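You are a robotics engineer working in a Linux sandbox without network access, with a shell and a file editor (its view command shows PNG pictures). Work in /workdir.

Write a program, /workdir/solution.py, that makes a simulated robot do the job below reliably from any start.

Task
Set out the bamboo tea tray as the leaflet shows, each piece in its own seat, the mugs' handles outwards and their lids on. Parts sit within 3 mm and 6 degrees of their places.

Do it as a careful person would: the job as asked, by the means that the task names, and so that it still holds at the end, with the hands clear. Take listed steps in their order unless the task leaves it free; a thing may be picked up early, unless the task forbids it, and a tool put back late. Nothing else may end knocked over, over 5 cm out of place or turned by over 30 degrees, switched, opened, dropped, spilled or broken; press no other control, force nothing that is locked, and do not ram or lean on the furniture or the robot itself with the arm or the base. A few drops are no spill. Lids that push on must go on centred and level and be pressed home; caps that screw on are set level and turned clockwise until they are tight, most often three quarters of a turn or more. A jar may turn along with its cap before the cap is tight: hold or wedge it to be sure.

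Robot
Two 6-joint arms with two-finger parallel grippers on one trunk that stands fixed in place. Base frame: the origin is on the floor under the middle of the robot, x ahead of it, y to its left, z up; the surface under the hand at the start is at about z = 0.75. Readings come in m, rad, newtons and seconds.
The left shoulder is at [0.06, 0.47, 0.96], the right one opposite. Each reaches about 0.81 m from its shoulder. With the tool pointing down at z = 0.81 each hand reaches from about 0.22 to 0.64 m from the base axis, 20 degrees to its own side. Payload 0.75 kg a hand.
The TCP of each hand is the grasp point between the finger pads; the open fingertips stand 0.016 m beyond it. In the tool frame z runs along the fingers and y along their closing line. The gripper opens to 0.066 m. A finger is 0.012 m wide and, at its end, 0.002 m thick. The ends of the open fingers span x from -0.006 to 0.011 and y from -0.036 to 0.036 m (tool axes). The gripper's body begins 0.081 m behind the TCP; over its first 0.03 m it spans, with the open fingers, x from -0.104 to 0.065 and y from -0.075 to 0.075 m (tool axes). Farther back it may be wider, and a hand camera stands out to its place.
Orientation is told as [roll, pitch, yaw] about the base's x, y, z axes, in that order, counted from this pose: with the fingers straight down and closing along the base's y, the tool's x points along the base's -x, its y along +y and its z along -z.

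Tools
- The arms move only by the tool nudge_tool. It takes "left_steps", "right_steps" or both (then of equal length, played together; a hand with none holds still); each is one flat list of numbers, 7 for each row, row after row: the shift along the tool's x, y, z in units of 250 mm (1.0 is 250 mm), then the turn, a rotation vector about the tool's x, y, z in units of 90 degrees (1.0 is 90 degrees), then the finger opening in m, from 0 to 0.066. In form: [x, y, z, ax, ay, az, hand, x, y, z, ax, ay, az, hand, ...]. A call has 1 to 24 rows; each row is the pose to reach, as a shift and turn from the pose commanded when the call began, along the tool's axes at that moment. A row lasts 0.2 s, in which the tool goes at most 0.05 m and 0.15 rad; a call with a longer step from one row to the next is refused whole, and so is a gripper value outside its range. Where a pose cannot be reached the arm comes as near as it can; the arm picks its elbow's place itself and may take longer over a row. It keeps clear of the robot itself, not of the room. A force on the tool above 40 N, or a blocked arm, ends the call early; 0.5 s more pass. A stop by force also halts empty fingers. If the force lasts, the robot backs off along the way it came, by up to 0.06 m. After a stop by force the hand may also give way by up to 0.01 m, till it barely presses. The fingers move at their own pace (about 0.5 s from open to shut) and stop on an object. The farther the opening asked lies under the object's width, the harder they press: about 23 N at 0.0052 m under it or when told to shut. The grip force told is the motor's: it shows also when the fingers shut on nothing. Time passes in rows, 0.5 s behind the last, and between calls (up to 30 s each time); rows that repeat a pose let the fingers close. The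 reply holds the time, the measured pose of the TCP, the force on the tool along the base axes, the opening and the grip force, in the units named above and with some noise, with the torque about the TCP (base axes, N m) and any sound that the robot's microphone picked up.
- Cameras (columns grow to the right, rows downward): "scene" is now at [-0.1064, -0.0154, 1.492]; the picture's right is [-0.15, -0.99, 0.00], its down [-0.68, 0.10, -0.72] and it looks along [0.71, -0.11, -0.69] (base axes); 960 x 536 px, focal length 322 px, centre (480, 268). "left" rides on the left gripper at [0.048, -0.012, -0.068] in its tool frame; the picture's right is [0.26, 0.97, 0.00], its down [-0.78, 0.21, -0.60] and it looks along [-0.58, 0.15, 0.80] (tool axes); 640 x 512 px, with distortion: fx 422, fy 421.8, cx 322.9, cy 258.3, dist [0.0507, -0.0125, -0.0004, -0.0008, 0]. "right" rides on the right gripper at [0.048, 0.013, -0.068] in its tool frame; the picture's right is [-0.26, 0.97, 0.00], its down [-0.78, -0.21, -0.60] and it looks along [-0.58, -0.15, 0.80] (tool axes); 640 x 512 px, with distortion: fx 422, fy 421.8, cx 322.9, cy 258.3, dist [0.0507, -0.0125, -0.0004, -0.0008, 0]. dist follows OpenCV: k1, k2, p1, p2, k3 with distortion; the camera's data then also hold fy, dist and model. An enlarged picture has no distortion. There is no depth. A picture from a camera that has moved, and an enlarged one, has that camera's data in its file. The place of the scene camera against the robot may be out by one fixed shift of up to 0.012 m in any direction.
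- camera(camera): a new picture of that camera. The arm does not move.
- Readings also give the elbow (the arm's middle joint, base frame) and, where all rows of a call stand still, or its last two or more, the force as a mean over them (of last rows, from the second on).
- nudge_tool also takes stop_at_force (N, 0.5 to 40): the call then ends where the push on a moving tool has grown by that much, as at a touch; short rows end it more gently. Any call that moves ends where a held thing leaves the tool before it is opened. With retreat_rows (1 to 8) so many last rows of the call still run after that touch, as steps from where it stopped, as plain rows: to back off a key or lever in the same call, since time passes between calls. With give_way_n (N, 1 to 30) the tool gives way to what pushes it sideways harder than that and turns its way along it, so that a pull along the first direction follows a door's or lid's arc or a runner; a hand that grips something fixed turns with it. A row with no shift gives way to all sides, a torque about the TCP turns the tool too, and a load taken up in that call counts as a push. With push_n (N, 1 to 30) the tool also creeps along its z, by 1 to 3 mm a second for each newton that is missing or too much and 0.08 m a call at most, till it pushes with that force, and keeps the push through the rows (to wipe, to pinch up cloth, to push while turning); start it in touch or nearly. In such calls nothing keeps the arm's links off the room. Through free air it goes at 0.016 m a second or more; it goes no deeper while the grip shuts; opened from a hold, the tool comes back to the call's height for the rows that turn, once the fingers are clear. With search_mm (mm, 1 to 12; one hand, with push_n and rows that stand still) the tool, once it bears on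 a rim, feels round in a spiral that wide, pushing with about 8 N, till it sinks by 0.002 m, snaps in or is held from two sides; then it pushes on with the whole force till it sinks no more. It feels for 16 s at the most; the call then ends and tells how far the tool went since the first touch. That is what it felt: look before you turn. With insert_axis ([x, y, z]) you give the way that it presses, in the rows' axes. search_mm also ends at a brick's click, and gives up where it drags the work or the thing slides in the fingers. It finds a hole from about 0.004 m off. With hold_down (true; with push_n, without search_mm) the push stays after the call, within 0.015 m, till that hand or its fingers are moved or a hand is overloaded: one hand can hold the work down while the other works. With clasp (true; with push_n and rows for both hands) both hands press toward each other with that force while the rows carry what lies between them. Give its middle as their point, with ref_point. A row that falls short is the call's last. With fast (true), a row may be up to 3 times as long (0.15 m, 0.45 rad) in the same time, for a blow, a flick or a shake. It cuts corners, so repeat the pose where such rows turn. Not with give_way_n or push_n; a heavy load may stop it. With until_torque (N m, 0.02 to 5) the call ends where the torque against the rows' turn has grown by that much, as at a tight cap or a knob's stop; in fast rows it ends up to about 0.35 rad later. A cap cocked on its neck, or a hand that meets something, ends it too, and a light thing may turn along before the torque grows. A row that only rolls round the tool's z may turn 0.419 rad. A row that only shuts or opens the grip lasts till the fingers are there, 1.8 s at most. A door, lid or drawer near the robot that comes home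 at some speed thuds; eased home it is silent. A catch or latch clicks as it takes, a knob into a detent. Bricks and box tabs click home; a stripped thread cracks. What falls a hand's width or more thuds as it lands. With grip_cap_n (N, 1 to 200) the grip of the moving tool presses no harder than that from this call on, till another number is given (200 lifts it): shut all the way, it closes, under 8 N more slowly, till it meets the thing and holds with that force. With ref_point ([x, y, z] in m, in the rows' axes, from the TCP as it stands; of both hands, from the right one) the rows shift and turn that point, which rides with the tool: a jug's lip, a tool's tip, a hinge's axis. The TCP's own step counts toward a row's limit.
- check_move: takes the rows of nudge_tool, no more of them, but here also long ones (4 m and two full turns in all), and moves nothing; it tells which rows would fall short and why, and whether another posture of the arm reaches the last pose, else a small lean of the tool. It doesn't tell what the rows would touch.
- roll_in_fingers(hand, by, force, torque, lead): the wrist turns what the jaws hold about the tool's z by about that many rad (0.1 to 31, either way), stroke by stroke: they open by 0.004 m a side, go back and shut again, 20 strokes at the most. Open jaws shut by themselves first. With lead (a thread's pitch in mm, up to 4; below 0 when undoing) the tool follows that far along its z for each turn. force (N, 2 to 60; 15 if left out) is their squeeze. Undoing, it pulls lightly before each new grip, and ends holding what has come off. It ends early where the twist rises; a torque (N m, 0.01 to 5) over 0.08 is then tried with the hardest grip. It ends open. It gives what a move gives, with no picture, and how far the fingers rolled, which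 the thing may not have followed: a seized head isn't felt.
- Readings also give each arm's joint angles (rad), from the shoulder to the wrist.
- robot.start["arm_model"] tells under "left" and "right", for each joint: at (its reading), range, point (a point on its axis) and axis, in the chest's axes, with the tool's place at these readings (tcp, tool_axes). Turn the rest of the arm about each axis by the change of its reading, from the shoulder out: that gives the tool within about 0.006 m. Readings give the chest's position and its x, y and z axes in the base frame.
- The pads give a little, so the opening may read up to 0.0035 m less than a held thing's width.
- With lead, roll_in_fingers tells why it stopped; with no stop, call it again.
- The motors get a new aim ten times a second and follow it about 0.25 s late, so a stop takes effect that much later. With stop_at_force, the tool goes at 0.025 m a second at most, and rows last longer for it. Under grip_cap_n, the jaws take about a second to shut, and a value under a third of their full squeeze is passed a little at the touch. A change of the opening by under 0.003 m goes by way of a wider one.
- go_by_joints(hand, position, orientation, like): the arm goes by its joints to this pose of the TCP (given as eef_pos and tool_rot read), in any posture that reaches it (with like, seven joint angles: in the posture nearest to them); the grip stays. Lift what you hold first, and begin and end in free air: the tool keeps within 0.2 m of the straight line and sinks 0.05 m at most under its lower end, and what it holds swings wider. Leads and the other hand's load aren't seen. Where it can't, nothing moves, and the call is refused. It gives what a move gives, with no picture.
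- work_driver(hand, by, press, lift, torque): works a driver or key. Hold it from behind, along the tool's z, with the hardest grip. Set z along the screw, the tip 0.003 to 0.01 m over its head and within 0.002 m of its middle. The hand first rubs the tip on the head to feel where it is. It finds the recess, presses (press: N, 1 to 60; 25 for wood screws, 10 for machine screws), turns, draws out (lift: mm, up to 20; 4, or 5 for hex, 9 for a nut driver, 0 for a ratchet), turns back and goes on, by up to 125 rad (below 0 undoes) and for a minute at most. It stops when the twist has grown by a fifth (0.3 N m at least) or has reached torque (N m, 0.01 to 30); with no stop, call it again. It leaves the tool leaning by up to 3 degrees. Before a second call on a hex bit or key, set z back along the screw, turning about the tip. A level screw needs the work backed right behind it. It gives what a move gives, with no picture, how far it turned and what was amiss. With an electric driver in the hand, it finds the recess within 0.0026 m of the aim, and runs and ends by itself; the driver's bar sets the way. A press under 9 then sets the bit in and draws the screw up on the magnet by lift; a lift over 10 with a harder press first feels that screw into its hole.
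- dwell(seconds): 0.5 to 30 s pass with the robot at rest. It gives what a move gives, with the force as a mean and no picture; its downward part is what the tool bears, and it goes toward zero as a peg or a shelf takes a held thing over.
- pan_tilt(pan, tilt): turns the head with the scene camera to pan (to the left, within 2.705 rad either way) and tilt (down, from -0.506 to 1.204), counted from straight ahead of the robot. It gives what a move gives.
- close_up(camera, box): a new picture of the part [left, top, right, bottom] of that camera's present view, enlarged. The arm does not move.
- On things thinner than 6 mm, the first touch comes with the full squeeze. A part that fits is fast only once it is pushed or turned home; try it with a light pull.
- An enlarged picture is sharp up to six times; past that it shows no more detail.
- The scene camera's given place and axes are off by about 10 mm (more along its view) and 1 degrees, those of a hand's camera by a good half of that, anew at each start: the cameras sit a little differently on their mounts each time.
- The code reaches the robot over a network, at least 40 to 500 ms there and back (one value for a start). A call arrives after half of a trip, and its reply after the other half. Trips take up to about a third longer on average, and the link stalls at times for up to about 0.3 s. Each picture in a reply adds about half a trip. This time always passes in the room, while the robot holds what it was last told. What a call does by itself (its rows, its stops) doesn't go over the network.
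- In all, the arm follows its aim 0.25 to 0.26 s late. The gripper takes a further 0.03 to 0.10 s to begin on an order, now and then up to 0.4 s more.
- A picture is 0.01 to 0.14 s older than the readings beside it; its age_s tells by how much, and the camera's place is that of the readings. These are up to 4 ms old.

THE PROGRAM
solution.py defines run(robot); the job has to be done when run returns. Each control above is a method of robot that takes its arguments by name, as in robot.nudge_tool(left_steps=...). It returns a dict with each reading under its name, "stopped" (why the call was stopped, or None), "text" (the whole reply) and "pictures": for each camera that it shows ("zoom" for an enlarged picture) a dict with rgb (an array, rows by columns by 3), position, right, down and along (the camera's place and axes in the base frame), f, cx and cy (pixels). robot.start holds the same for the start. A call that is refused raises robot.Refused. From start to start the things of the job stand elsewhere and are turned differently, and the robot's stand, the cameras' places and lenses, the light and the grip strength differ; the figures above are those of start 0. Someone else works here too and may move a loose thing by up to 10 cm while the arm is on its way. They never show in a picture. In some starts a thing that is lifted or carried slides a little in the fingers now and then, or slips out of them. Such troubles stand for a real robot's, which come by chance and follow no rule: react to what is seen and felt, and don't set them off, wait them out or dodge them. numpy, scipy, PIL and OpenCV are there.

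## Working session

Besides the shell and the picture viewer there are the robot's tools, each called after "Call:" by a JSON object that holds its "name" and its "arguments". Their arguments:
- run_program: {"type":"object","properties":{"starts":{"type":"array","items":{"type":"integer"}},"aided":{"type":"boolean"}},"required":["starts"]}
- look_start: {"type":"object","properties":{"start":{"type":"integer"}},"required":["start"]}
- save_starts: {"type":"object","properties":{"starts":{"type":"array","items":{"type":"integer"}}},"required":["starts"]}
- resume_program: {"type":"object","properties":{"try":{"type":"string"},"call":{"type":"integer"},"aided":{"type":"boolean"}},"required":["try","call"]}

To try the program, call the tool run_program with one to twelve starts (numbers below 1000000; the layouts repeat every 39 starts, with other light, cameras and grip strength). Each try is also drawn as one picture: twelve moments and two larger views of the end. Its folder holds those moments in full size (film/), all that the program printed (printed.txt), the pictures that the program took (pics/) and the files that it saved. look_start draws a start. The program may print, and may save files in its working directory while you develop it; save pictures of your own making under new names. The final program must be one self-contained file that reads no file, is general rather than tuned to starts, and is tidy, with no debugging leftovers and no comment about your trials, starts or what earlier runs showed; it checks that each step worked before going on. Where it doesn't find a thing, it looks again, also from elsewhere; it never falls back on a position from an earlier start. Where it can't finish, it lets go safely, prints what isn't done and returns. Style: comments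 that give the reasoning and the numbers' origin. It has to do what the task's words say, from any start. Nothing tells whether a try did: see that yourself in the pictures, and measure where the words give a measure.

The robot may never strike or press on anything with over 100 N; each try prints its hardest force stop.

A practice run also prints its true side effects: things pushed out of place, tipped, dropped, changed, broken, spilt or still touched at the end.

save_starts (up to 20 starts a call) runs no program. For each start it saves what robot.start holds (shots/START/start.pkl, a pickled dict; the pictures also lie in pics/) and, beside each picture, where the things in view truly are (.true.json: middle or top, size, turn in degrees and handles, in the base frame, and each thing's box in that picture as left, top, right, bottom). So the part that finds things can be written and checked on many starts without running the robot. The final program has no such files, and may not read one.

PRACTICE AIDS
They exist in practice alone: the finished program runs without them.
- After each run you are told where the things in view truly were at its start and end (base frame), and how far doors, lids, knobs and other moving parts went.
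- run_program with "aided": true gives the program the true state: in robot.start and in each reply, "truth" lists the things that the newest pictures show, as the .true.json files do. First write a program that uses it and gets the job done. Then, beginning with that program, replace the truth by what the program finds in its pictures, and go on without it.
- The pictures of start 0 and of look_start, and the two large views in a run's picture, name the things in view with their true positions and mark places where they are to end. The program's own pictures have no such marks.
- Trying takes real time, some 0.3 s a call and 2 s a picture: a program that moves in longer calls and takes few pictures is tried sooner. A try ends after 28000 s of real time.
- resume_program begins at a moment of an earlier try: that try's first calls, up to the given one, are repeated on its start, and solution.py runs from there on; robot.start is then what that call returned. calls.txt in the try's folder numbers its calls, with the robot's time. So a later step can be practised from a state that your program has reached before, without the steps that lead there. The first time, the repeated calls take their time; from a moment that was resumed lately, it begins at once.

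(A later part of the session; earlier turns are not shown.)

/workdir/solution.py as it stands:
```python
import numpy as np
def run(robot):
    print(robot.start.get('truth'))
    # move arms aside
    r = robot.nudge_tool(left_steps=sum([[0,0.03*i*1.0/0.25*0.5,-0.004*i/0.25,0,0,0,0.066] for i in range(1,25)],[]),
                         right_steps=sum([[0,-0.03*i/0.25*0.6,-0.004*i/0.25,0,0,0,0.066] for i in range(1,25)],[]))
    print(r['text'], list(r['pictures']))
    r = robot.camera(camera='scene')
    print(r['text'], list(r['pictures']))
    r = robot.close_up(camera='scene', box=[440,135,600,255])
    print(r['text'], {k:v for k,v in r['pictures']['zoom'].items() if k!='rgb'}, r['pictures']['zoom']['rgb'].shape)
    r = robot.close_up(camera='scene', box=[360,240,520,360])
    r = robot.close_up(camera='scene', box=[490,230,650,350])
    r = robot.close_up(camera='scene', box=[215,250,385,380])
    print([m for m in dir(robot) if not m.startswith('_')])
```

View /workdir/tmp/m0.png

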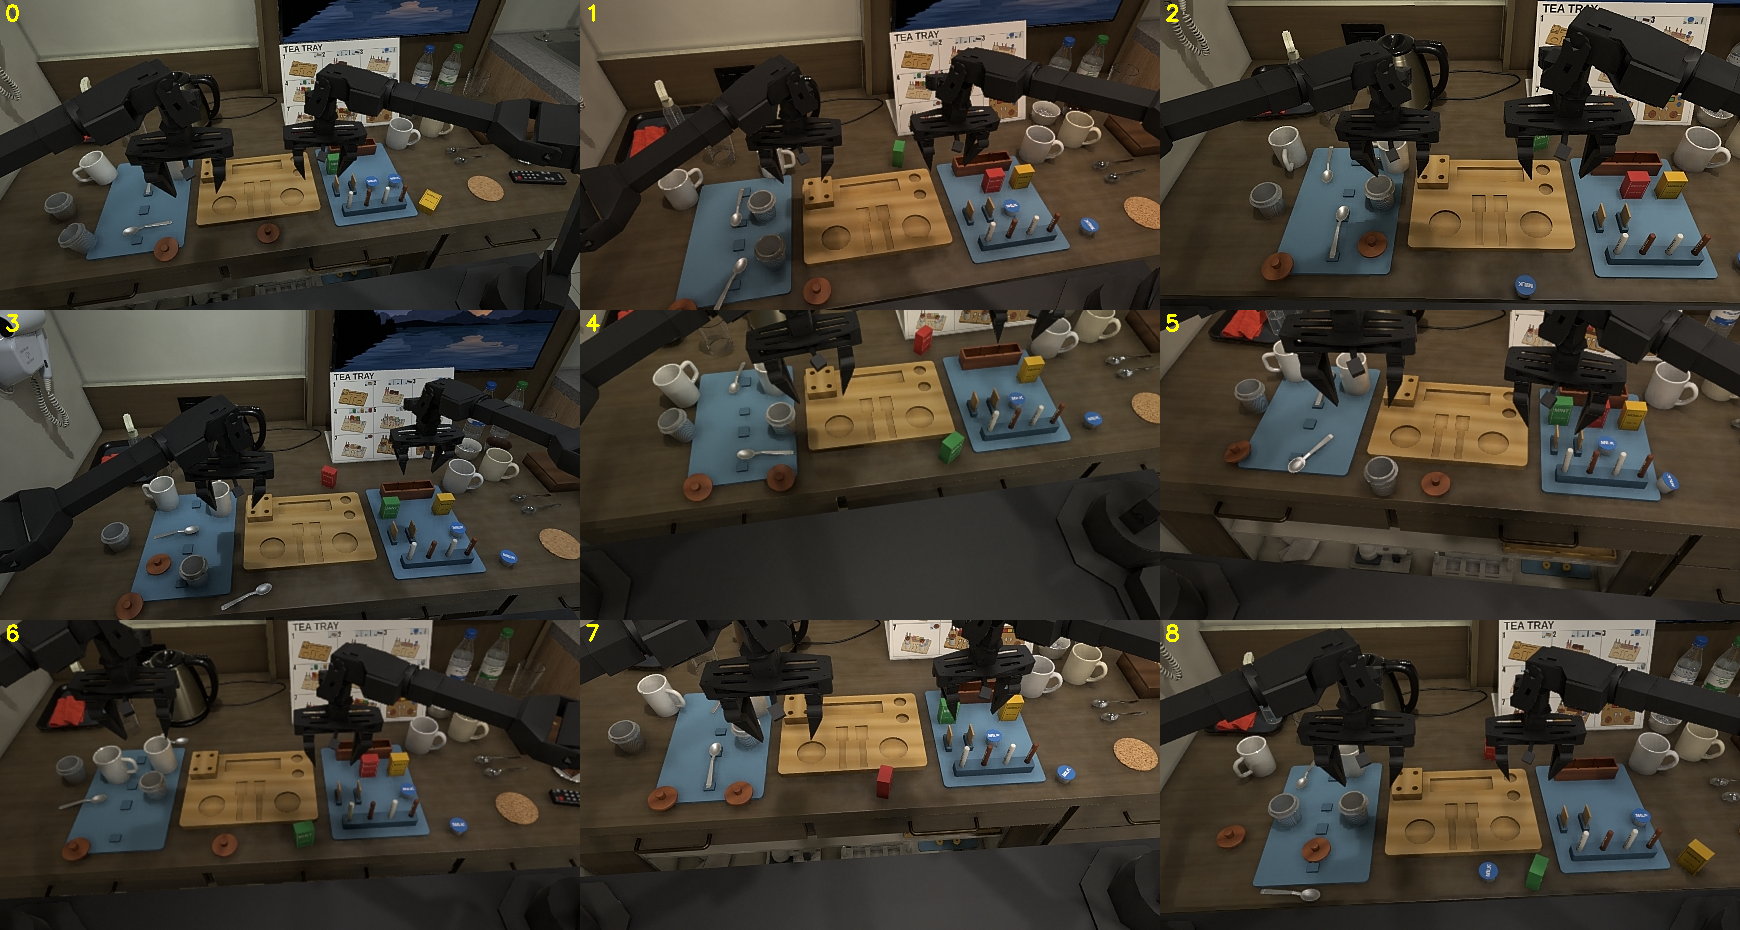

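```bash
cd /workdir; python3 -c "
import json,collections
by=collections.defaultdict(list)
for s in range(20):
    d=json.load(open(f'shots/{s}/pics/000_scene.true.json'))
    tr=d['things'][0]['centre']
    print(s,tr[:2],d['things'][0]['yaw'],len(d['things']),end=' | ')
    for t in d['things'][1:]:
        by[t['name']].append((s,round((t['centre'][0]-tr[0])*1000),round((t['centre'][1]-tr[1])*1000),round(t['centre'][2]*1000),int(t['yaw']),t['tilt']))
print()
for k,v in by.items():
    print(k, ' '.join('%d:(%d,%d,%d|%d,%d)'%x for x in v))
"
```

```text
0 [0.54, 0.005] -90.0 16 | 1 [0.44, -0.095] -90.0 16 | 2 [0.44, -0.045] -90.0 16 | 3 [0.49, -0.095] -90.0 16 | 4 [0.49, -0.095] -90.0 16 | 5 [0.59, 0.105] -90.0 16 | 6 [0.49, 0.105] -90.0 16 | 7 [0.54, 0.005] -90.0 16 | 8 [0.44, -0.045] -90.0 16 | 9 [0.44, -0.045] -90.0 16 | 10 [0.44, 0.105] -90.0 16 | 11 [0.49, 0.005] -90.0 16 | 12 [0.44, 0.155] -90.0 16 | 13 [0.49, -0.095] -90.0 16 | 14 [0.49, -0.095] -90.0 16 | 15 [0.44, -0.045] -90.0 16 | 16 [0.44, 0.055] -90.0 16 | 17 [0.424, -0.057] -88.0 16 | 18 [0.44, 0.005] -90.0 16 | 19 [0.49, -0.095] -90.0 16 | 
infuser mug 0:(103,476,794|110,10) 0:(106,241,801|0,0) 1:(135,458,793|-44,0) 1:(187,230,797|-107,10) 2:(112,473,793|-165,0) 2:(108,237,801|90,0) 3:(131,416,801|75,0) 3:(106,241,801|0,0) 4:(102,457,797|-35,9) 4:(106,241,801|0,0) 5:(118,416,801|110,0) 5:(106,241,801|0,0) 6:(59,347,801|-97,0) 6:(106,241,801|0,0) 7:(111,452,795|-111,4) 7:(106,241,801|0,0) 8:(150,516,793|151,0) 8:(159,268,801|-2,0) 9:(106,393,801|0,0) 9:(198,243,796|-75,10) 10:(106,393,801|0,0) 10:(180,226,799|-172,9) 11:(115,444,799|-37,13) 11:(201,208,796|-81,10) 12:(54,352,801|-25,0) 12:(159,230,801|0,0) 13:(89,429,801|165,0) 13:(203,241,793|99,0) 14:(123,368,801|25,1) 14:(215,217,788|33,48) 15:(140,423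,801|164,0) 15:(203,234,793|-78,0) 16:(97,421,801|-24,0) 16:(198,194,796|-86,10) 17:(108,362,801|-86,0) 17:(123,234,801|-1,0) 18:(106,393,801|0,0) 18:(106,241,801|0,0) 19:(96,442,800|-133,13) 19:(-53,538,793|149,0)
tea infuser 0:(-17,528,782|150,0) 0:(-133,447,787|39,19) 1:(-95,235,790|92,0) 1:(35,260,790|-13,0) 2:(-4,237,790|170,0) 2:(-21,479,782|-5,0) 3:(-6,499,782|86,0) 3:(-132,279,790|79,0) 4:(-26,454,786|12,13) 4:(-47,222,790|89,0) 5:(8,462,782|170,0) 5:(-191,118,782|47,0) 6:(66,479,782|-179,0) 6:(-13,241,790|-90,0) 7:(-6,516,782|76,0) 7:(-13,241,790|-90,0) 8:(-13,393,790|-90,0) 8:(-13,241,790|-90,0) 9:(-13,393,790|-90,0) 9:(-149,516,782|150,0) 10:(-11,430,790|-105,0) 10:(32,226,790|87,0) 11:(-13,419,790|-10,0) 11:(-4,248,790|-94,0) 12:(-143,425,790|117,0) 12:(-13,241,790|-90,0) 13:(-134,476,782|-159,0) 13:(-7,240,790|-90,0) 14:(58,242,790|65,0) 14:(-177,-32,782|-115,0) 15:(-29,423,790|8,0) 15:(-13,241,790|-90,0) 16:(-20,475,782|164,0) 16:(-8,235,790|-89,0) 17:(3,405,790|-90,0) 17:(-7,235,790|34,0) 18:(127,525,782|168,0) 18:(-35,405,790|-70,0) 19:(-13,393,790|-90,0) 19:(-13,241,790|-90,0)
wooden mug lid 0:(-182,238,770|158,20) 0:(-169,-17,764|-171,0) 1:(-181,145,764|169,0) 1:(-189,413,769|175,14) 2:(-166,419,772|15,0) 2:(-115,241,772|-90,0) 3:(-190,424,769|13,14) 3:(-85,381,772|-68,0) 4:(-182,406,770|-89,20) 4:(-184,233,770|20,18) 5:(-141,444,770|-64,17) 5:(-179,14,764|-42,0) 6:(-168,397,772|-128,0) 6:(-174,55,764|-7,0) 7:(-167,408,772|-69,0) 7:(-166,249,772|-52,0) 8:(-52,516,764|-76,0) 8:(-100,317,772|136,0) 9:(-115,393,772|-90,0) 9:(-179,136,764|-10,0) 10:(-115,393,772|-90,0) 10:(113,498,764|-72,0) 11:(-148,426,772|32,0) 11:(-123,292,772|57,1) 12:(75,528,764|-151,0) 12:(-115,241,772|-90,0) 13:(-179,186,769|174,14) 13:(-150,280,772|88,1) 14:(-115,393,772|-90,0) 14:(12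,522,764|-131,0) 15:(-181,399,771|-141,21) 15:(-169,26,764|-100,0) 16:(-149,425,772|-7,0) 16:(-176,15,764|25,0) 17:(-127,436,772|157,0) 17:(-155,250,772|-48,0) 18:(-135,425,772|115,0) 18:(-196,79,764|-51,0) 19:(-178,455,768|-161,12) 19:(-115,241,772|-90,0)
tray spoon 0:(-103,297,764|9,0) 0:(75,317,771|-90,0) 1:(-137,325,765|-114,1) 1:(67,327,771|88,0) 2:(-85,317,771|-90,0) 2:(108,384,764|98,0) 3:(-185,160,756|-159,0) 3:(10,355,768|-176,4) 4:(-112,267,764|-4,0) 4:(139,338,761|81,4) 5:(-127,286,766|61,33) 5:(75,317,771|-90,0) 6:(-25,434,761|-173,5) 6:(191,257,756|-175,0) 7:(-85,317,771|-90,0) 7:(145,328,760|-110,8) 8:(-193,354,756|172,0) 8:(138,385,762|81,4) 9:(-85,317,771|-90,0) 9:(23,484,756|64,0) 10:(-129,221,763|-79,1) 10:(-177,395,761|-4,5) 11:(-196,175,756|167,0) 11:(103,303,764|-6,0) 12:(-85,317,771|-90,0) 12:(-190,148,756|13,0) 13:(-177,54,756|-17,0) 13:(80,317,771|-90,0) 14:(-157,294,763|122,8) 14:(-115,482,756|-76,0) 15:(-85,317,771|-90,0) 15:(93,285,768|-30,4) 16:(-81,310,771|-89,0) 16:(79,312,771|-89,0) 17:(-69,329,771|-90,0) 17:(50,484,756|-107,0) 18:(-133,240,764|91,0) 18:(75,317,771|-90,0) 19:(-85,317,771|-90,0) 19:(99,236,764|-136,0)
tea organiser 0:(100,-317,778|-90,0) 1:(100,-317,778|-90,0) 2:(100,-317,778|-90,0) 3:(100,-317,778|-90,0) 4:(100,-317,778|-90,0) 5:(100,-317,778|-90,0) 6:(100,-317,778|-90,0) 7:(100,-317,778|-90,0) 8:(100,-317,778|-90,0) 9:(100,-317,778|-90,0) 10:(100,-317,778|-90,0) 11:(100,-317,778|-90,0) 12:(100,-317,778|-90,0) 13:(100,-317,778|-90,0) 14:(100,-317,778|-90,0) 15:(100,-317,778|-90,0) 16:(100,-317,778|-90,0) 17:(116,-305,778|-90,0) 18:(201,-83,770|-71,0) 19:(100,-317,778|-90,0)
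divider 0:(-55,-227,784|-90,0) 0:(-55,-277,784|-90,0) 1:(-55,-227,784|-90,0) 1:(-55,-277,784|-90,0) 2:(-55,-227,784|-90,0) 2:(-55,-277,784|-90,0) 3:(-55,-227,784|-90,0) 3:(-55,-277,784|-90,0) 4:(-55,-227,784|-90,0) 4:(-55,-277,784|-90,0) 5:(-55,-227,784|-90,0) 5:(-55,-277,784|-90,0) 6:(-55,-227,784|-90,0) 6:(-55,-277,784|-90,0) 7:(-55,-227,784|-90,0) 7:(-55,-277,784|-90,0) 8:(-55,-227,784|-90,0) 8:(-55,-277,784|-90,0) 9:(-55,-227,784|-90,0) 9:(-55,-277,784|-90,0) 10:(-55,-227,784|-90,0) 10:(-55,-277,784|-90,0) 11:(-55,-227,784|-90,0) 11:(-55,-277,784|-90,0) 12:(-55,-227,784|-90,0) 12:(-55,-277,784|-90,0) 13:(-55,-227,784|-90,0) 13:(-55,-277,784|-90,0) 14:(-55,-227,784|-90,0) 14:(-55,-277,784|-90,0) 15:(-55,-227,784|-90,0) 15:(-55,-277,784|-90,0) 16:(-55,-227,784|-90,0) 16:(-55,-277,784|-90,0) 17:(-39,-215,784|-90,0) 17:(-39,-265,784|-90,0) 18:(-55,-227,784|-90,0) 18:(-55,-277,784|-90,0) 19:(-55,-227,784|-90,0) 19:(-55,-277,784|-90,0)
milk portion 0:(-55,-335,771|-90,0) 0:(-55,-405,771|-90,0) 1:(-55,-335,771|-90,0) 1:(-133,-497,763|6,0) 2:(-202,-60,763|81,0) 2:(-146,-495,763|-146,0) 3:(-149,-497,763|-120,0) 3:(-55,-405,771|-90,0) 4:(-55,-335,771|-90,0) 4:(-135,-496,763|-85,0) 5:(-55,-335,771|-90,0) 5:(-140,-446,768|11,24) 6:(-165,-500,763|-94,0) 6:(-55,-405,771|-90,0) 7:(-55,-335,771|-90,0) 7:(-167,-474,763|-48,0) 8:(-173,-46,763|-12,0) 8:(-55,-405,771|-90,0) 9:(-55,-335,771|-90,0) 9:(-146,-468,767|3,79) 10:(-181,-81,763|-137,0) 10:(-137,-481,763|167,0) 11:(172,-89,763|-48,0) 11:(-169,-53,763|-142,0) 12:(-55,-335,771|-90,0) 12:(-183,-491,763|81,0) 13:(-196,-499,763|-83,0) 13:(-55,-405,771|-90,0) 14:(-55,-335,771|-90,0) 14:(-164,-489,763|-109,0) 15:(-55,-335,771|-90,0) 15:(-145,-447,767|48,21) 16:(-55,-335,771|-90,0) 16:(-142,-446,767|77,23) 17:(-172,-96,763|-56,0) 17:(-39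,-393,771|-90,0) 18:(-160,-161,763|-103,0) 18:(-139,-503,763|168,0) 19:(-55,-335,771|-90,0) 19:(-157,-489,763|13,0)
breakfast tea carton 0:(161,-153,782|21,0) 1:(25,-317,790|-90,0) 2:(25,-317,790|-90,0) 3:(176,-90,782|56,0) 4:(181,-155,782|-50,0) 5:(25,-317,790|-90,0) 6:(25,-317,790|-90,0) 7:(-169,-66,782|163,0) 8:(182,-92,782|77,0) 9:(157,-171,782|129,0) 10:(25,-317,790|-90,0) 11:(25,-317,790|-90,0) 12:(-180,-164,782|59,0) 13:(25,-317,790|-90,0) 14:(25,-317,790|-90,0) 15:(25,-317,790|-90,0) 16:(25,-317,790|-90,0) 17:(-156,-514,782|20,0) 18:(25,-317,790|-90,0) 19:(25,-317,790|-90,0)
masala tea carton 0:(-141,-478,763|-136,90) 1:(25,-395,790|-90,0) 2:(25,-395,790|-90,0) 3:(25,-395,790|-90,0) 4:(25,-395,790|-90,0) 5:(25,-395,790|-90,0) 6:(25,-395,790|-90,0) 7:(25,-395,790|-90,0) 8:(-166,-476,782|-148,0) 9:(25,-395,790|-90,0) 10:(25,-395,790|-90,0) 11:(-135,-536,782|39,0) 12:(25,-395,790|-90,0) 13:(25,-395,790|-90,0) 14:(25,-395,790|-90,0) 15:(-171,-137,782|143,0) 16:(25,-395,790|-90,0) 17:(41,-383,790|-90,0) 18:(25,-395,790|-90,0) 19:(25,-395,790|-90,0)
```

```bash
cd /workdir; mkdir -p src exp; cat > exp/base0.py <<'E'
import time, pickle, os, sys
import numpy as np, cv2
from scipy.spatial.transform import Rotation as Rot
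DOWN = np.diag([-1.0, 1.0, -1.0])
def rv(v): return Rot.from_rotvec(v).as_matrix()
def logr(R): return Rot.from_matrix(R).as_rotvec()
def T_(R=None, p=None):
    T=np.eye(4)
    if R is not None: T[:3,:3]=R
    if p is not None: T[:3,3]=p
    return T
def rpy2R(r): return Rot.from_euler('xyz', r).as_matrix() @ DOWN
def R2rpy(R): return Rot.from_matrix(R @ DOWN).as_euler('xyz')
def Rx(a): return rv([a,0,0])
def Ry(a): return rv([0,a,0])
def Rz(a): return rv([0,0,a])
def fk(side,q):
    s = 1 if side=='right' else -1
    q0,q1,q2,q3,q4,q5=q
    p=np.array([0.06,-0.47*s,0.96]); R=Rz(s*q0)@Ry(q1)
    p=p+R@[0.06,0,0.3]; R=R@Ry(q2); p=p+R@[0,0,0.3]
    R=R@Rz(s*q3)@Ry(q4)@Rz(s*q5)
    return T_(R,p+R@[0,0,0.1997])
def q6(r,side): return np.array(r[side+'_joint angles'])[[0,1,3,4,5,6]]
def pose(r,side): return T_(rpy2R(r[side+'_tool_rot']), r[side+'_eef_pos'])
class Log:
    def __init__(s,robot): s.r=robot; s.L=[('start',{},s.strip(robot.start),0)]
    def strip(s,r):
        d=dict(r); d['pictures']={k:{a:b for a,b in v.items() if a!='rgb'} for k,v in r.get('pictures',{}).items()}; return d
    def __call__(s,name,tag=None,**kw):
        t=time.time(); r=getattr(s.r,name)(**kw); s.L.append((name,dict(kw,tag=tag),s.strip(r),time.time()-t)); return r
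    def save(s): pickle.dump(s.L,open('log.pkl','wb'))
class Arm:
    def __init__(s,log,side): s.log=log; s.side=side; s.cmd=None; s.w=0.066
    def joints(s,T):
        r=s.log('go_by_joints',hand=s.side,position=list(map(float,T[:3,3])),orientation=list(map(float,R2rpy(T[:3,:3]))),tag=T); s.cmd=T.copy(); return r
    def move(s,T,step=0.04,hold=0,w=None,**kw):
        if w is not None: s.w=w
        D=np.linalg.inv(s.cmd)@T; v=logr(D[:3,:3])
        n=int(max(1,np.ceil(max(np.linalg.norm(D[:3,3])/step,np.linalg.norm(v)/0.14))))
        rows=[list(D[:3,3]*i/n/0.25)+list(v*i/n/(np.pi/2))+[s.w] for i in list(range(1,n+1))+[n]*hold]
        r=s.log('nudge_tool',**{s.side+'_steps':[float(x) for x in sum(rows,[])]},tag=T,**kw); s.cmd=T.copy(); return r
E
cat exp/base0.py > solution.py; cat >> solution.py <<'E'
def run(robot):
    np.set_printoptions(precision=4,suppress=True,linewidth=160)
    print(os.getcwd(), os.cpu_count(), os.path.exists('/workdir/exp'))
    t=time.time(); a=np.random.rand(600,600); [a@a for _ in range(10)]; print('mm',time.time()-t)
    t=time.time(); sum(i*i for i in range(3000000)); print('py',time.time()-t)
    log=Log(robot); L=Arm(log,'left'); R=Arm(log,'right')
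    def rep(a,r):
        M=pose(r,a.side); F=fk(a.side,q6(r,a.side))
        print(a.side[0],r['time'],'cmd',a.cmd[:3,3],'err',(M[:3,3]-a.cmd[:3,3])*1000,np.degrees(logr(M[:3,:3]@a.cmd[:3,:3].T)).round(2),'fk',((F[:3,3]-M[:3,3])*1000).round(1),np.degrees(logr(F[:3,:3]@M[:3,:3].T)).round(2),r[a.side+'_wrist_force'],r['stopped'],round(log.L[-1][3],2))
    rep(L,L.joints(T_(DOWN,[0.28,0.4,1.05])))
    r=R.joints(T_(DOWN,[0.33,-0.15,1.0])); rep(R,r); print(r['text'])
    T=R.cmd.copy()
    for ax in range(3):
        for d in [10,1,1,1,-1,-1,-1,-1,-1,-1,-1,-1,-2,-2,-2]:
            T[ax,3]+=d/1000; rep(R,R.move(T))
    rep(R,log('dwell',seconds=1.0)); rep(R,log('dwell',seconds=5.0))
    r=log('camera',camera='right'); print(log.L[-1][3])
    r=log('close_up',camera='right',box=[160,128,480,384]); print(log.L[-1][3], r['text'])
    log.save()
E
```

```text
(no output)
```

Call:
{"name": "run_program", "arguments": {"starts": [2]}}

```text
start 2: the program ran to its end; ended at 58 s after 51 calls; force stops 0; side effects: none; picture: runs/003_start2/film.png
truly, at the start (base frame, m): bamboo tea tray middle [0.44, -0.045, 0.77], turned -90.0 degrees; infuser mug middle [0.552, 0.428, 0.793], turned -165.0 degrees; tea infuser middle [0.436, 0.192, 0.79], turned 170.0 degrees; wooden mug lid middle [0.274, 0.374, 0.772], turned 15.0 degrees; tray spoon middle [0.355, 0.272, 0.771], turned -90.0 degrees; infuser mug middle [0.548, 0.192, 0.801], turned 90.0 degrees; tea infuser middle [0.419, 0.434, 0.782], turned -5.0 degrees; wooden mug lid middle [0.325, 0.196, 0.772], turned -90.0 degrees; tray spoon middle [0.548, 0.339, 0.764], turned 98.0 degrees; tea organiser middle [0.54, -0.362, 0.778], turned -90.0 degrees; divider middle [0.385, -0.272,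 0.784], turned -90.0 degrees; milk portion middle [0.238, -0.105, 0.763], turned 81.0 degrees; divider middle [0.385, -0.322, 0.784], turned -90.0 degrees; milk portion middle [0.294, -0.54, 0.763], turned -146.0 degrees; breakfast tea carton middle [0.465, -0.362, 0.79], turned -90.0 degrees; masala tea carton middle [0.465, -0.44, 0.79], turned -90.0 degrees
truly, at the end (base frame, m): bamboo tea tray middle [0.44, -0.045, 0.77], turned -90.0 degrees; infuser mug middle [0.552, 0.428, 0.793], turned -165.0 degrees; tea infuser middle [0.436, 0.192, 0.79], turned 170.0 degrees; wooden mug lid middle [0.274, 0.374, 0.772], turned 15.0 degrees; tray spoon middle [0.355, 0.272, 0.771], turned -90.0 degrees; infuser mug middle [0.548, 0.192, 0.801], turned 90.0 degrees; tea infuser middle [0.419, 0.434, 0.782], turned -5.0 degrees; wooden mug lid middle [0.325, 0.196, 0.772], turned -90.0 degrees; tray spoon middle [0.548, 0.339, 0.764], turned 98.0 degrees; tea organiser middle [0.54, -0.362, 0.778], turned -90.0 degrees; divider middle [0.385, -0.272, 0.784], turned -90.0 degrees; milk portion middle [0.238, -0.105, 0.763], turned 81.0 degrees; divider middle [0.385, -0.322, 0.784], turned -90.0 degrees; milk portion middle [0.294, -0.54, 0.763], turned -146.0 degrees; breakfast tea carton middle [0.465, -0.362, 0.79], turned -90.0 degrees; masala tea carton middle [0.465, -0.44, 0.79], turned -90.0 degrees
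 cmd [ 0.329 -0.151  1.01 ] err [ -1.4  -0.4 -20.6] [-2.12  1.78 -0.08] fk [ 0.1  0.  -0.8] [-0.06  0.21  0.06] [-0.7, -0.5, -5.8] None 1.06
r 36.0 cmd [ 0.329 -0.151  1.011] err [ -1.3  -0.4 -19.4] [-2.18  1.78 -0.08] fk [ 0.2  0.2 -0.1] [0.08 0.13 0.06] [-1.7, -1.5, -6.0] None 1.15
r 37.0 cmd [ 0.329 -0.151  1.012] err [ -1.3  -0.4 -19.8] [-2.12  1.78 -0.08] fk [ 0.3  0.3 -0.1] [0.03 0.13 0.06] [-0.1, 0.0, -4.3] None 1.79
r 38.0 cmd [ 0.329 -0.151  1.013] err [ -1.4  -0.5 -20.2] [-2.12  1.78 -0.08] fk [ 0.1  0.1 -0.7] [-0.06  0.21  0.06] [-1.0, -0.2, -6.0] None 1.04
r 39.1 cmd [ 0.329 -0.151  1.012] err [ -1.2  -0.4 -18.7] [-2.12  1.78 -0.08] fk [0.2 0.3 0.2] [0.11 0.06 0.06] [0.3, 0.4, -3.1] None 1.14
r 40.1 cmd [ 0.329 -0.151  1.011] err [ -1.1  -0.3 -17.3] [-2.    1.66 -0.09] fk [-0.   0.1 -0.2] [-0.04  0.21  0.07] [0.7, 3.0, -2.5] None 1.13
r 41.1 cmd [ 0.329 -0.151  1.01 ] err [ -1.4  -0.2 -15.8] [-2.    1.66 -0.09] fk [ 0.6  0.3 -0.1] [0.04 0.14 0.07] [3.3, 4.0, -0.2] None 1.1
r 42.2 cmd [ 0.329 -0.151  1.009] err [ -1.3   0.  -14.7] [-1.89  1.72 -0.09] fk [ 0.2 -0.1  0. ] [-0.03  0.04  0.07] [2.9, 3.6, -1.1] None 1.25
r 43.2 cmd [ 0.329 -0.151  1.008] err [ -0.7   0.4 -13.7] [-1.77  1.49 -0.09] fk [ 0.2  0.1 -0. ] [0.03 0.12 0.07] [4.6, 5.5, 1.4] None 2.1
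r 44.2 cmd [ 0.329 -0.151  1.007] err [ -0.5   0.7 -12.7] [-1.72  1.38 -0.09] fk [ 0.2  0.1 -0. ] [0.06 0.17 0.08] [3.5, 4.6, 0.4] None 1.51
r 45.2 cmd [ 0.329 -0.151  1.006] err [  0.2   1.  -11.7] [-1.49  1.32 -0.1 ] fk [ 0.2  0.5 -0.1] [0.05 0.04 0.08] [5.0, 6.4, 2.3] None 1.3
r 46.3 cmd [ 0.329 -0.151  1.005] err [  0.4   1.2 -11.2] [-1.37  1.2  -0.1 ] fk [ 0.   0.4 -0.2] [-0.02  0.12  0.08] [6.5, 6.6, 2.9] None 1.36
r 47.3 cmd [ 0.329 -0.151  1.003] err [ -0.1   0.9 -11.5] [-1.37  1.2  -0.1 ] fk [ 0.2  0.4 -0.1] [0.03 0.08 0.08] [6.3, 6.6, 3.5] None 1.12
r 48.3 cmd [ 0.329 -0.151  1.001] err [ -0.2   0.5 -11. ] [-1.37  1.2  -0.1 ] fk [ 0.1  0.5 -0.1] [-0.02  0.12  0.08] [5.8, 7.1, 3.6] None 1.21
r 49.2 cmd [ 0.329 -0.151  0.999] err [ 0.2  0.9 -9.5] [-1.2   1.09 -0.1 ] fk [ 0.1  0.6 -0.5] [-0.01  0.08  0.09] [4.4, 7.4, 3.4] None 1.79
r 51.1 cmd [ 0.329 -0.151  0.999] err [  0.2   0.7 -10. ] [-1.32  1.09 -0.1 ] fk [-0.2  0.4 -0.6] [0.01 0.16 0.08] [3.7, 5.4, 3.3] None 2.02
r 56.9 cmd [ 0.329 -0.151  0.999] err [  0.   -0.2 -10.5] [-1.32  1.09 -0.1 ] fk [-0.3  1.   0.2] [0.06 0.12 0.08] [2.4, 4.8, 1.2] None 6.72
2.723620653152466
2.005966901779175 2.01 times; it has an f, cx and cy of its own
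```

```bash
cd /workdir; ls runs/*start2; cat runs/*start2/printed.txt
```

```text
calls.txt
film
film.png
log.pkl
pics
printed.txt
solution.py
/workdir/runs/003_start2 2 True
mm 0.27475619316101074
py 0.17397046089172363
l 2.2 cmd [0.28 0.4  1.05] err [ 3.5 -2.2 -3.6] [ 0.11  0.8  -0.  ] fk [ 0.1 -0.1  0.3] [ 0.03  0.02 -0.11] [6.2, -3.0, 2.7] None 2.63
r 3.5 cmd [ 0.33 -0.15  1.  ] err [-0.9  0.9 -0.2] [-0.29  0.29  0.  ] fk [0.1 0.8 0.3] [ 0.08  0.04 -0.02] [1.8, 2.1, 3.8] None 1.52
time: 3.5
left_eef_pos: [0.2825, 0.3989, 1.0457]
left_tool_rot: [0.002, 0.015, 0.0]
left_wrist_force: [5.7, -3.3, 1.5]
left_torque: [-0.07, -0.17, 0.0]
left_width: 0.0662
left_grip_force: 0.2
left_joint angles: [0.307, -0.403, 0.0, 2.021, 0.002, 1.541, 0.307]
left_elbow: [0.0018, 0.4885, 1.2592]
right_eef_pos: [0.3291, -0.1491, 0.9998]
right_tool_rot: [-0.005, 0.005, 0.0]
right_wrist_force: [1.8, 2.1, 3.8]
right_torque: [-0.14, 0.19, -0.04]
right_width: 0.0659
right_grip_force: 0.1
right_joint angles: [0.873, 0.218, 0.0, 1.487, 0.002, 1.443, 0.873]
right_elbow: [0.1399, -0.3771, 1.2378]
chest position: [-0.0, -0.0, 0.96]
chest axes: [[1.0, 0.0, 0.0], [0.0, 1.0, 0.0], [0.0, 0.0, 1.0]]
head pan, tilt: [0.033, 0.822]
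r 4.5 cmd [ 0.34 -0.15  1.  ] err [-3.9 -2.3 -7.3] [-0.92  0.86  0.01] fk [-0.1  0.3  0.3] [0.07 0.03 0.09] [-6.2, -7.1, -2.4] None 1.19
r 5.5 cmd [ 0.341 -0.15   1.   ] err [-3.5 -2.2 -7.4] [-0.8   0.8  -0.11] fk [ 0.2  0.2 -0.1] [-0.05  0.09  0.09] [-6.4, -7.4, -3.4] None 1.11
r 6.5 cmd [ 0.342 -0.15   1.   ] err [-3.2 -1.3 -6.9] [-0.69  0.69 -0.11] fk [0.1 0.7 0.1] [0.01 0.05 0.09] [-6.8, -7.4, -3.1] None 1.99
r 7.6 cmd [ 0.343 -0.15   1.   ] err [-3.1 -0.6 -7.1] [-0.69  0.69 -0.11] fk [ 0.1 -0.1 -0.5] [-0.07  0.13  0.09] [-7.1, -7.6, -3.0] None 1.35
r 8.6 cmd [ 0.342 -0.15   1.   ] err [-1.8 -0.6 -6.9] [-0.69  0.69 -0.11] fk [ 0.1  0.3 -0.1] [0.01 0.06 0.09] [-5.8, -5.9, -3.8] None 1.05
r 9.6 cmd [ 0.341 -0.15   1.   ] err [-0.6 -0.5 -6.8] [-0.69  0.69 -0.11] fk [-0.1  0.2 -0.2] [0.01 0.06 0.09] [-2.3, -2.0, 0.5] None 1.06
r 10.6 cmd [ 0.34 -0.15  1.  ] err [ 0.4 -0.5 -6.8] [-0.69  0.69 -0.11] fk [-0.   0.2 -1. ] [-0.07  0.13  0.09] [1.3, 0.5, 1.1] None 1.37
r 11.6 cmd [ 0.339 -0.15   1.   ] err [ 1.3 -0.6 -6.9] [-0.69  0.69 -0.11] fk [ 0.1  0.3 -0.9] [-0.07  0.13  0.09] [3.9, 3.6, 2.9] None 1.35
r 12.6 cmd [ 0.338 -0.15   1.   ] err [ 1.   0.  -7.3] [-0.8   0.69  0.  ] fk [ 0.4  0.6 -0.5] [0.04 0.13 0.04] [3.1, 3.8, 3.2] None 1.75
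r 13.8 cmd [ 0.337 -0.15   1.   ] err [ 1.2  0.2 -7.7] [-0.8   0.8   0.01] fk [ 0.9  0.  -0.7] [-0.05  0.09 -0.02] [5.2, 4.7, 2.5] None 1.21
r 14.8 cmd [ 0.336 -0.15   1.   ] err [ 1.6  0.1 -8.3] [-0.92  0.92  0.01] fk [0.6 0.4 0.4] [ 0.11 -0.06 -0.02] [4.4, 5.6, 2.7] None 1.12
r 15.8 cmd [ 0.335 -0.15   1.   ] err [ 2.   0.3 -8.8] [-0.97  0.92  0.01] fk [0.3 0.4 0.4] [ 0.08  0.01 -0.02] [4.9, 5.8, 2.4] None 1.02
r 16.8 cmd [ 0.333 -0.15   1.   ] err [  1.6  -0.2 -10.9] [-1.32  1.2   0.01] fk [ 0.3  0.1 -0.2] [ 0.03  0.06 -0.03] [7.1, 6.4, 2.6] None 1.07
r 17.8 cmd [ 0.331 -0.15   1.   ] err [  1.4   0.3 -12.5] [-1.49  1.32  0.02] fk [-0.3  0.3 -0. ] [-0.02  0.12  0.08] [7.4, 7.7, 2.6] None 0.96
r 18.8 cmd [ 0.329 -0.15   1.   ] err [  2.   -0.1 -13.9] [-1.72  1.49  0.02] fk [ 0.1  0.1 -0.1] [0.03 0.1  0.02] [8.0, 8.0, 2.4] None 1.65
r 19.8 cmd [ 0.329 -0.14   1.   ] err [-0.4 -3.5 -9.8] [-0.97  0.92  0.01] fk [ 0.5  0.3 -0.1] [-0.03  0.06 -0.02] [-5.7, -7.3, -4.0] None 0.99
r 20.8 cmd [ 0.329 -0.139  1.   ] err [-0.6 -3.7 -9.1] [-0.97  0.92  0.01] fk [-0.1 -0.1 -0.5] [-0.08  0.09 -0.02] [-5.3, -6.3, -3.9] None 0.98
r 21.8 cmd [ 0.329 -0.138  1.   ] err [-1.  -3.4 -7.7] [-0.86  0.69  0.01] fk [-0.2  0.7 -0.2] [0.03 0.14 0.09] [-6.4, -7.7, -4.2] None 1.42
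r 22.8 cmd [ 0.329 -0.137  1.   ] err [-1.2 -3.3 -7. ] [-0.69  0.69  0.  ] fk [0.2 0.4 0. ] [-0.01  0.03 -0.02] [-6.3, -8.1, -3.9] None 1.22
r 23.8 cmd [ 0.329 -0.138  1.   ] err [-1.2 -2.1 -6.8] [-0.69  0.63  0.  ] fk [0.2 0.3 0.4] [-0.01  0.09 -0.02] [-4.0, -6.0, -3.0] None 0.92
r 24.8 cmd [ 0.329 -0.139  1.   ] err [-1.1 -1.  -6.6] [-0.69  0.63  0.  ] fk [ 0.2  0.2 -0.6] [-0.1   0.16 -0.02] [-2.3, -3.0, -0.6] None 1.95
r 25.8 cmd [ 0.329 -0.14   1.   ] err [-1.1 -0.  -6.7] [-0.69  0.63  0.  ] fk [ 0.2  0.2 -0.5] [-0.1   0.16 -0.02] [-0.2, 0.4, 0.0] None 1.39
r 26.9 cmd [ 0.329 -0.141  1.   ] err [-1.   0.9 -6.8] [-0.69  0.63  0.  ] fk [ 0.1  0.3 -0.4] [-0.1   0.16 -0.02] [1.9, 2.4, 2.9] None 1.55
r 27.9 cmd [ 0.329 -0.142  1.   ] err [-0.4  1.1 -6.9] [-0.8   0.69 -0.05] fk [-0.2  0.9 -0.3] [0.01 0.1  0.04] [2.9, 4.1, 1.9] None 1.5
r 28.9 cmd [ 0.329 -0.143  1.   ] err [ 0.1  1.5 -7. ] [-0.8   0.69 -0.05] fk [ 0.3  0.  -0.8] [-0.07  0.18  0.04] [3.2, 4.4, 2.2] None 1.05
r 29.9 cmd [ 0.329 -0.144  1.   ] err [ 0.8  1.4 -7.7] [-0.92  0.8  -0.11] fk [-0.1  0.2 -0.7] [-0.05  0.14  0.09] [3.9, 6.5, 1.9] None 1.27
r 30.9 cmd [ 0.329 -0.145  1.   ] err [ 0.2  1.7 -8.8] [-1.14  0.92 -0.11] fk [0.  0.3 0.4] [0.14 0.06 0.09] [4.8, 5.8, 2.7] None 2.14
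r 31.9 cmd [ 0.329 -0.147  1.   ] err [ -0.3   1.2 -11.2] [-1.37  1.2  -0.1 ] fk [0.4 0.6 0.1] [0.06 0.03 0.08] [4.8, 7.3, 2.0] None 1.21
r 32.9 cmd [ 0.329 -0.149  1.   ] err [  0.1   1.3 -12.5] [-1.49  1.32 -0.1 ] fk [ 0.6  0.6 -0. ] [0.01 0.07 0.08] [5.3, 7.9, 2.2] None 1.03
r 33.9 cmd [ 0.329 -0.151  1.   ] err [  0.2   1.8 -14.2] [-1.78  1.49  0.02] fk [-0.3  0.5 -0.3] [-0.01  0.16  0.07] [6.4, 9.4, 2.3] None 1.0
r 35.0 cmd [ 0.329 -0.151  1.01 ] err [ -1.4  -0.4 -20.6] [-2.12  1.78 -0.08] fk [ 0.1  0.  -0.8] [-0.06  0.21  0.06] [-0.7, -0.5, -5.8] None 1.06
r 36.0 cmd [ 0.329 -0.151  1.011] err [ -1.3  -0.4 -19.4] [-2.18  1.78 -0.08] fk [ 0.2  0.2 -0.1] [0.08 0.13 0.06] [-1.7, -1.5, -6.0] None 1.15
r 37.0 cmd [ 0.329 -0.151  1.012] err [ -1.3  -0.4 -19.8] [-2.12  1.78 -0.08] fk [ 0.3  0.3 -0.1] [0.03 0.13 0.06] [-0.1, 0.0, -4.3] None 1.79
r 38.0 cmd [ 0.329 -0.151  1.013] err [ -1.4  -0.5 -20.2] [-2.12  1.78 -0.08] fk [ 0.1  0.1 -0.7] [-0.06  0.21  0.06] [-1.0, -0.2, -6.0] None 1.04
r 39.1 cmd [ 0.329 -0.151  1.012] err [ -1.2  -0.4 -18.7] [-2.12  1.78 -0.08] fk [0.2 0.3 0.2] [0.11 0.06 0.06] [0.3, 0.4, -3.1] None 1.14
r 40.1 cmd [ 0.329 -0.151  1.011] err [ -1.1  -0.3 -17.3] [-2.    1.66 -0.09] fk [-0.   0.1 -0.2] [-0.04  0.21  0.07] [0.7, 3.0, -2.5] None 1.13
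r 41.1 cmd [ 0.329 -0.151  1.01 ] err [ -1.4  -0.2 -15.8] [-2.    1.66 -0.09] fk [ 0.6  0.3 -0.1] [0.04 0.14 0.07] [3.3, 4.0, -0.2] None 1.1
r 42.2 cmd [ 0.329 -0.151  1.009] err [ -1.3   0.  -14.7] [-1.89  1.72 -0.09] fk [ 0.2 -0.1  0. ] [-0.03  0.04  0.07] [2.9, 3.6, -1.1] None 1.25
r 43.2 cmd [ 0.329 -0.151  1.008] err [ -0.7   0.4 -13.7] [-1.77  1.49 -0.09] fk [ 0.2  0.1 -0. ] [0.03 0.12 0.07] [4.6, 5.5, 1.4] None 2.1
r 44.2 cmd [ 0.329 -0.151  1.007] err [ -0.5   0.7 -12.7] [-1.72  1.38 -0.09] fk [ 0.2  0.1 -0. ] [0.06 0.17 0.08] [3.5, 4.6, 0.4] None 1.51
r 45.2 cmd [ 0.329 -0.151  1.006] err [  0.2   1.  -11.7] [-1.49  1.32 -0.1 ] fk [ 0.2  0.5 -0.1] [0.05 0.04 0.08] [5.0, 6.4, 2.3] None 1.3
r 46.3 cmd [ 0.329 -0.151  1.005] err [  0.4   1.2 -11.2] [-1.37  1.2  -0.1 ] fk [ 0.   0.4 -0.2] [-0.02  0.12  0.08] [6.5, 6.6, 2.9] None 1.36
r 47.3 cmd [ 0.329 -0.151  1.003] err [ -0.1   0.9 -11.5] [-1.37  1.2  -0.1 ] fk [ 0.2  0.4 -0.1] [0.03 0.08 0.08] [6.3, 6.6, 3.5] None 1.12
r 48.3 cmd [ 0.329 -0.151  1.001] err [ -0.2   0.5 -11. ] [-1.37  1.2  -0.1 ] fk [ 0.1  0.5 -0.1] [-0.02  0.12  0.08] [5.8, 7.1, 3.6] None 1.21
r 49.2 cmd [ 0.329 -0.151  0.999] err [ 0.2  0.9 -9.5] [-1.2   1.09 -0.1 ] fk [ 0.1  0.6 -0.5] [-0.01  0.08  0.09] [4.4, 7.4, 3.4] None 1.79
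r 51.1 cmd [ 0.329 -0.151  0.999] err [  0.2   0.7 -10. ] [-1.32  1.09 -0.1 ] fk [-0.2  0.4 -0.6] [0.01 0.16 0.08] [3.7, 5.4, 3.3] None 2.02
r 56.9 cmd [ 0.329 -0.151  0.999] err [  0.   -0.2 -10.5] [-1.32  1.09 -0.1 ] fk [-0.3  1.   0.2] [0.06 0.12 0.08] [2.4, 4.8, 1.2] None 6.72
2.723620653152466
2.005966901779175 2.01 times; it has an f, cx and cy of its own
```

```bash
cd /workdir; cat >> exp/base0.py <<'E'
def ik(side,T,flip=False):
    s = 1 if side=='right' else -1
    w=T[:3,3]-0.1997*T[:3,2]-[0.06,-0.47*s,0.96]
    h=np.arctan2(w[1],w[0]); r=np.hypot(w[0],w[1]); d=np.hypot(r,w[2])
    a,b=np.hypot(.06,.3),.3; off=np.arctan2(.06,.3)
    c=(d*d-a*a-b*b)/(2*a*b)
    if abs(c)>1: return None
    e=np.arccos(c); q1=np.arctan2(r,w[2])-np.arctan2(b*np.sin(e),a+b*np.cos(e))-off; q2=e+off
    M=(Rz(h)@Ry(q1+q2)).T@T[:3,:3]
    q4=np.arccos(np.clip(M[2,2],-1,1)); q3=np.arctan2(M[1,2],M[0,2]); q5=np.arctan2(M[2,1],-M[2,0])
    return np.array([s*h,q1,q2,s*q3,q4,s*q5])
E
cat > tmp/a.py <<'E'
exec(open('exp/base0.py').read())
np.set_printoptions(precision=1,suppress=True,linewidth=160)
L=pickle.load(open('runs/003_start2/log.pkl','rb'))
q0=None
for n,kw,r,dt in L[2:]:
    if kw.get('tag') is not None: qc=ik('right',kw['tag'])
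    if 'right_eef_pos' not in r: continue
    qm=ik('right',pose(r,'right'))
    if q0 is None:q0=qc
    print(r['time'],((qc-q0)*1000)[[0,1,2,4,5]],'meas',((qm-q0)*1000)[[0,1,2,4]],'err',(qm-qc)*1000)
E
python3 tmp/a.py
```

```text
3.5 [0. 0. 0. 0. 0.] meas [ 2.7  5.2 -6.6  8.5] err [ 2.7  5.2 -6.6  0.6  8.5  2.6]
4.5 [ 0.3 -4.3  9.4 -5.1  0.3] meas [-15.   25.8 -11.9   8. ] err [-15.3  30.  -21.2   0.8  13.1 -15.5]
5.5 [ 0.3 -4.3  9.4 -5.1  0.3] meas [-17.6  27.7 -14.4   6.4] err [-17.9  32.  -23.7   1.4  11.5 -16.2]
6.5 [ 0.3 -4.3  9.4 -5.1  0.3] meas [-18.4  30.7 -20.4   6.6] err [-18.7  35.  -29.8   1.2  11.7 -16.9]
7.6 [ 0.3 -4.3  9.4 -5.1  0.3] meas [-19.3  35.1 -26.    7.9] err [-19.6  39.3 -35.3   1.1  12.9 -17.8]
8.6 [ 0.3 -4.3  9.4 -5.1  0.3] meas [-19.8  35.6 -27.5   8.8] err [-20.1  39.9 -36.8   1.1  13.9 -18.3]
9.6 [ 0.3 -4.3  9.4 -5.1  0.3] meas [-20.   36.3 -28.7   9.4] err [-20.3  40.5 -38.1   1.1  14.5 -18.5]
10.6 [ 0.3 -4.3  9.4 -5.1  0.3] meas [-20.   36.3 -28.7   9.4] err [-20.3  40.5 -38.1   1.1  14.5 -18.5]
11.6 [ 0.3 -4.3  9.4 -5.1  0.3] meas [-20.   35.9 -27.8   8.9] err [-20.3  40.1 -37.1   1.1  14.  -18.5]
12.6 [ 0.3 -4.3  9.4 -5.1  0.3] meas [-16.1  35.7 -26.2   9. ] err [-16.4  40.  -35.6  -0.2  14.  -16.5]
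13.8 [ 0.3 -4.3  9.4 -5.1  0.3] meas [-15.1  35.5 -24.6   8.8] err [-15.4  39.8 -33.9   1.4  13.9 -15.7]
14.8 [ 0.3 -4.3  9.4 -5.1  0.3] meas [-14.3  36.2 -23.4   9.9] err [-14.6  40.4 -32.8   1.6  15.  -14.9]
15.8 [ 0.3 -4.3  9.4 -5.1  0.3] meas [-12.6  36.1 -21.7   8.9] err [-12.9  40.4 -31.    1.   14.  -13.2]
16.8 [ 0.3 -4.3  9.4 -5.1  0.3] meas [ -9.1  35.9 -14.2   9.4] err [ -9.4  40.2 -23.5   0.9  14.5  -9.7]
17.8 [ 0.3 -4.3  9.4 -5.1  0.3] meas [-4.2 35.7 -8.4  7.4] err [ -4.5  40.  -17.7   0.7  12.5  -4.9]
18.8 [ 0.3 -4.3  9.4 -5.1  0.3] meas [-2.2 35.8 -3.6  7.5] err [ -2.5  40.  -13.    0.4  12.6  -2.9]
19.8 [ 0.3 -4.3  9.4 -5.1  0.3] meas [ 11.7  34.3 -15.7   4.7] err [ 11.4  38.6 -25.1   1.6   9.8  11.1]
20.8 [ 0.3 -4.3  9.4 -5.1  0.3] meas [ 13.3  35.6 -19.9   7.6] err [ 13.   39.9 -29.3   1.6  12.7  12.6]
21.8 [ 0.3 -4.3  9.4 -5.1  0.3] meas [ 16.8  34.7 -23.4   7.9] err [ 16.5  38.9 -32.7  -0.2  13.   16.4]
22.8 [ 0.3 -4.3  9.4 -5.1  0.3] meas [ 17.9  35.2 -26.5   8.2] err [ 17.6  39.5 -35.9   1.7  13.3  17.3]
23.8 [ 0.3 -4.3  9.4 -5.1  0.3] meas [ 18.5  35.2 -27.2   8.3] err [ 18.2  39.5 -36.6   1.   13.3  18. ]
24.8 [ 0.3 -4.3  9.4 -5.1  0.3] meas [ 18.5  35.6 -28.4   9.1] err [ 18.2  39.8 -37.8   1.   14.2  18. ]
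25.8 [ 0.3 -4.3  9.4 -5.1  0.3] meas [ 18.5  35.6 -28.2   8.8] err [ 18.2  39.9 -37.5   1.   13.9  18. ]
26.9 [ 0.3 -4.3  9.4 -5.1  0.3] meas [ 18.2  35.6 -27.8   8.4] err [ 17.9  39.9 -37.2   1.   13.5  17.7]
27.9 [ 0.3 -4.3  9.4 -5.1  0.3] meas [ 16.1  36.3 -28.5  10.6] err [ 15.8  40.6 -37.8   0.5  15.7  16.7]
28.9 [ 0.3 -4.3  9.4 -5.1  0.3] meas [ 14.3  35.9 -27.5  10. ] err [ 14.   40.1 -36.9   0.4  15.1  14.9]
29.9 [ 0.3 -4.3  9.4 -5.1  0.3] meas [ 11.3  36.8 -26.4  10.9] err [ 11.   41.  -35.7   0.7  16.   12.8]
30.9 [ 0.3 -4.3  9.4 -5.1  0.3] meas [ 11.8  37.2 -23.2  11.6] err [ 11.5  41.4 -32.5  -0.3  16.7  13.4]
31.9 [ 0.3 -4.3  9.4 -5.1  0.3] meas [  8.4  35.1 -12.    8.7] err [  8.1  39.4 -21.3   0.9  13.8   9.7]
32.9 [ 0.3 -4.3  9.4 -5.1  0.3] meas [ 4.7 33.7 -5.5  6.5] err [  4.4  37.9 -14.8   1.   11.6   5.9]
33.9 [ 0.3 -4.3  9.4 -5.1  0.3] meas [ 2.7 34.9 -1.3  6.9] err [  2.4  39.1 -10.7  -0.   12.    2. ]
35.0 [ 0.3 -4.3  9.4 -5.1  0.3] meas [ 2.2 29.  -4.8 24. ] err [  1.9  33.3 -14.2   0.   29.1   3.4]
36.0 [ 0.3 -4.3  9.4 -5.1  0.3] meas [  2.3  28.6 -11.6  32. ] err [  2.1  32.8 -20.9  -0.6  37.1   3.6]
37.0 [ 0.3 -4.3  9.4 -5.1  0.3] meas [  2.   27.8 -12.4  32.9] err [  1.8  32.  -21.8   0.   38.    3.2]
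38.0 [ 0.3 -4.3  9.4 -5.1  0.3] meas [  2.1  27.  -13.3  34.6] err [  1.8  31.2 -22.7   0.   39.7   3.2]
39.1 [ 0.3 -4.3  9.4 -5.1  0.3] meas [  1.9  27.4 -15.6  36.5] err [  1.6  31.7 -25.    0.   41.6   3. ]
40.1 [ 0.3 -4.3  9.4 -5.1  0.3] meas [  2.   25.8 -14.7  34.4] err [  1.7  30.  -24.1  -0.2  39.5   3.2]
41.1 [ 0.3 -4.3  9.4 -5.1  0.3] meas [  2.6  25.1 -15.5  35.8] err [  2.4  29.4 -24.9  -0.2  40.9   3.9]
42.2 [ 0.3 -4.3  9.4 -5.1  0.3] meas [  1.8  25.2 -16.   35.3] err [  1.5  29.5 -25.3   1.8  40.4   2.8]
43.2 [ 0.3 -4.3  9.4 -5.1  0.3] meas [  2.2  24.8 -15.5  31.1] err [  1.9  29.  -24.8   0.   36.2   3.5]
44.2 [ 0.3 -4.3  9.4 -5.1  0.3] meas [  2.7  24.6 -15.3  29.1] err [  2.4  28.9 -24.6  -0.8  34.2   4.1]
45.2 [ 0.3 -4.3  9.4 -5.1  0.3] meas [  1.   24.4 -15.   25.4] err [  0.7  28.6 -24.4   0.9  30.5   2.3]
46.3 [ 0.3 -4.3  9.4 -5.1  0.3] meas [  1.1  23.7 -12.4  20.6] err [  0.8  27.9 -21.8   0.7  25.7   2.5]
47.3 [ 0.3 -4.3  9.4 -5.1  0.3] meas [ 1.5 23.  -3.7 12.6] err [  1.2  27.3 -13.1   0.7  17.7   2.9]
48.3 [ 0.3 -4.3  9.4 -5.1  0.3] meas [ 1.1 22.6  2.   7.3] err [ 0.8 26.8 -7.4  0.7 12.4  2.5]
49.2 [ 0.3 -4.3  9.4 -5.1  0.3] meas [ 0.8 22.3  3.9  2. ] err [ 0.5 26.6 -5.4  1.1  7.1  2.2]
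51.1 [ 0.3 -4.3  9.4 -5.1  0.3] meas [ 1.1 23.1  4.5  2.2] err [ 0.8 27.4 -4.8 -0.2  7.3  2.6]
56.9 [ 0.3 -4.3  9.4 -5.1  0.3] meas [ 0.1 20.7  9.7 -0.6] err [-0.2 24.9  0.4 -0.3  4.5  1.6]
```

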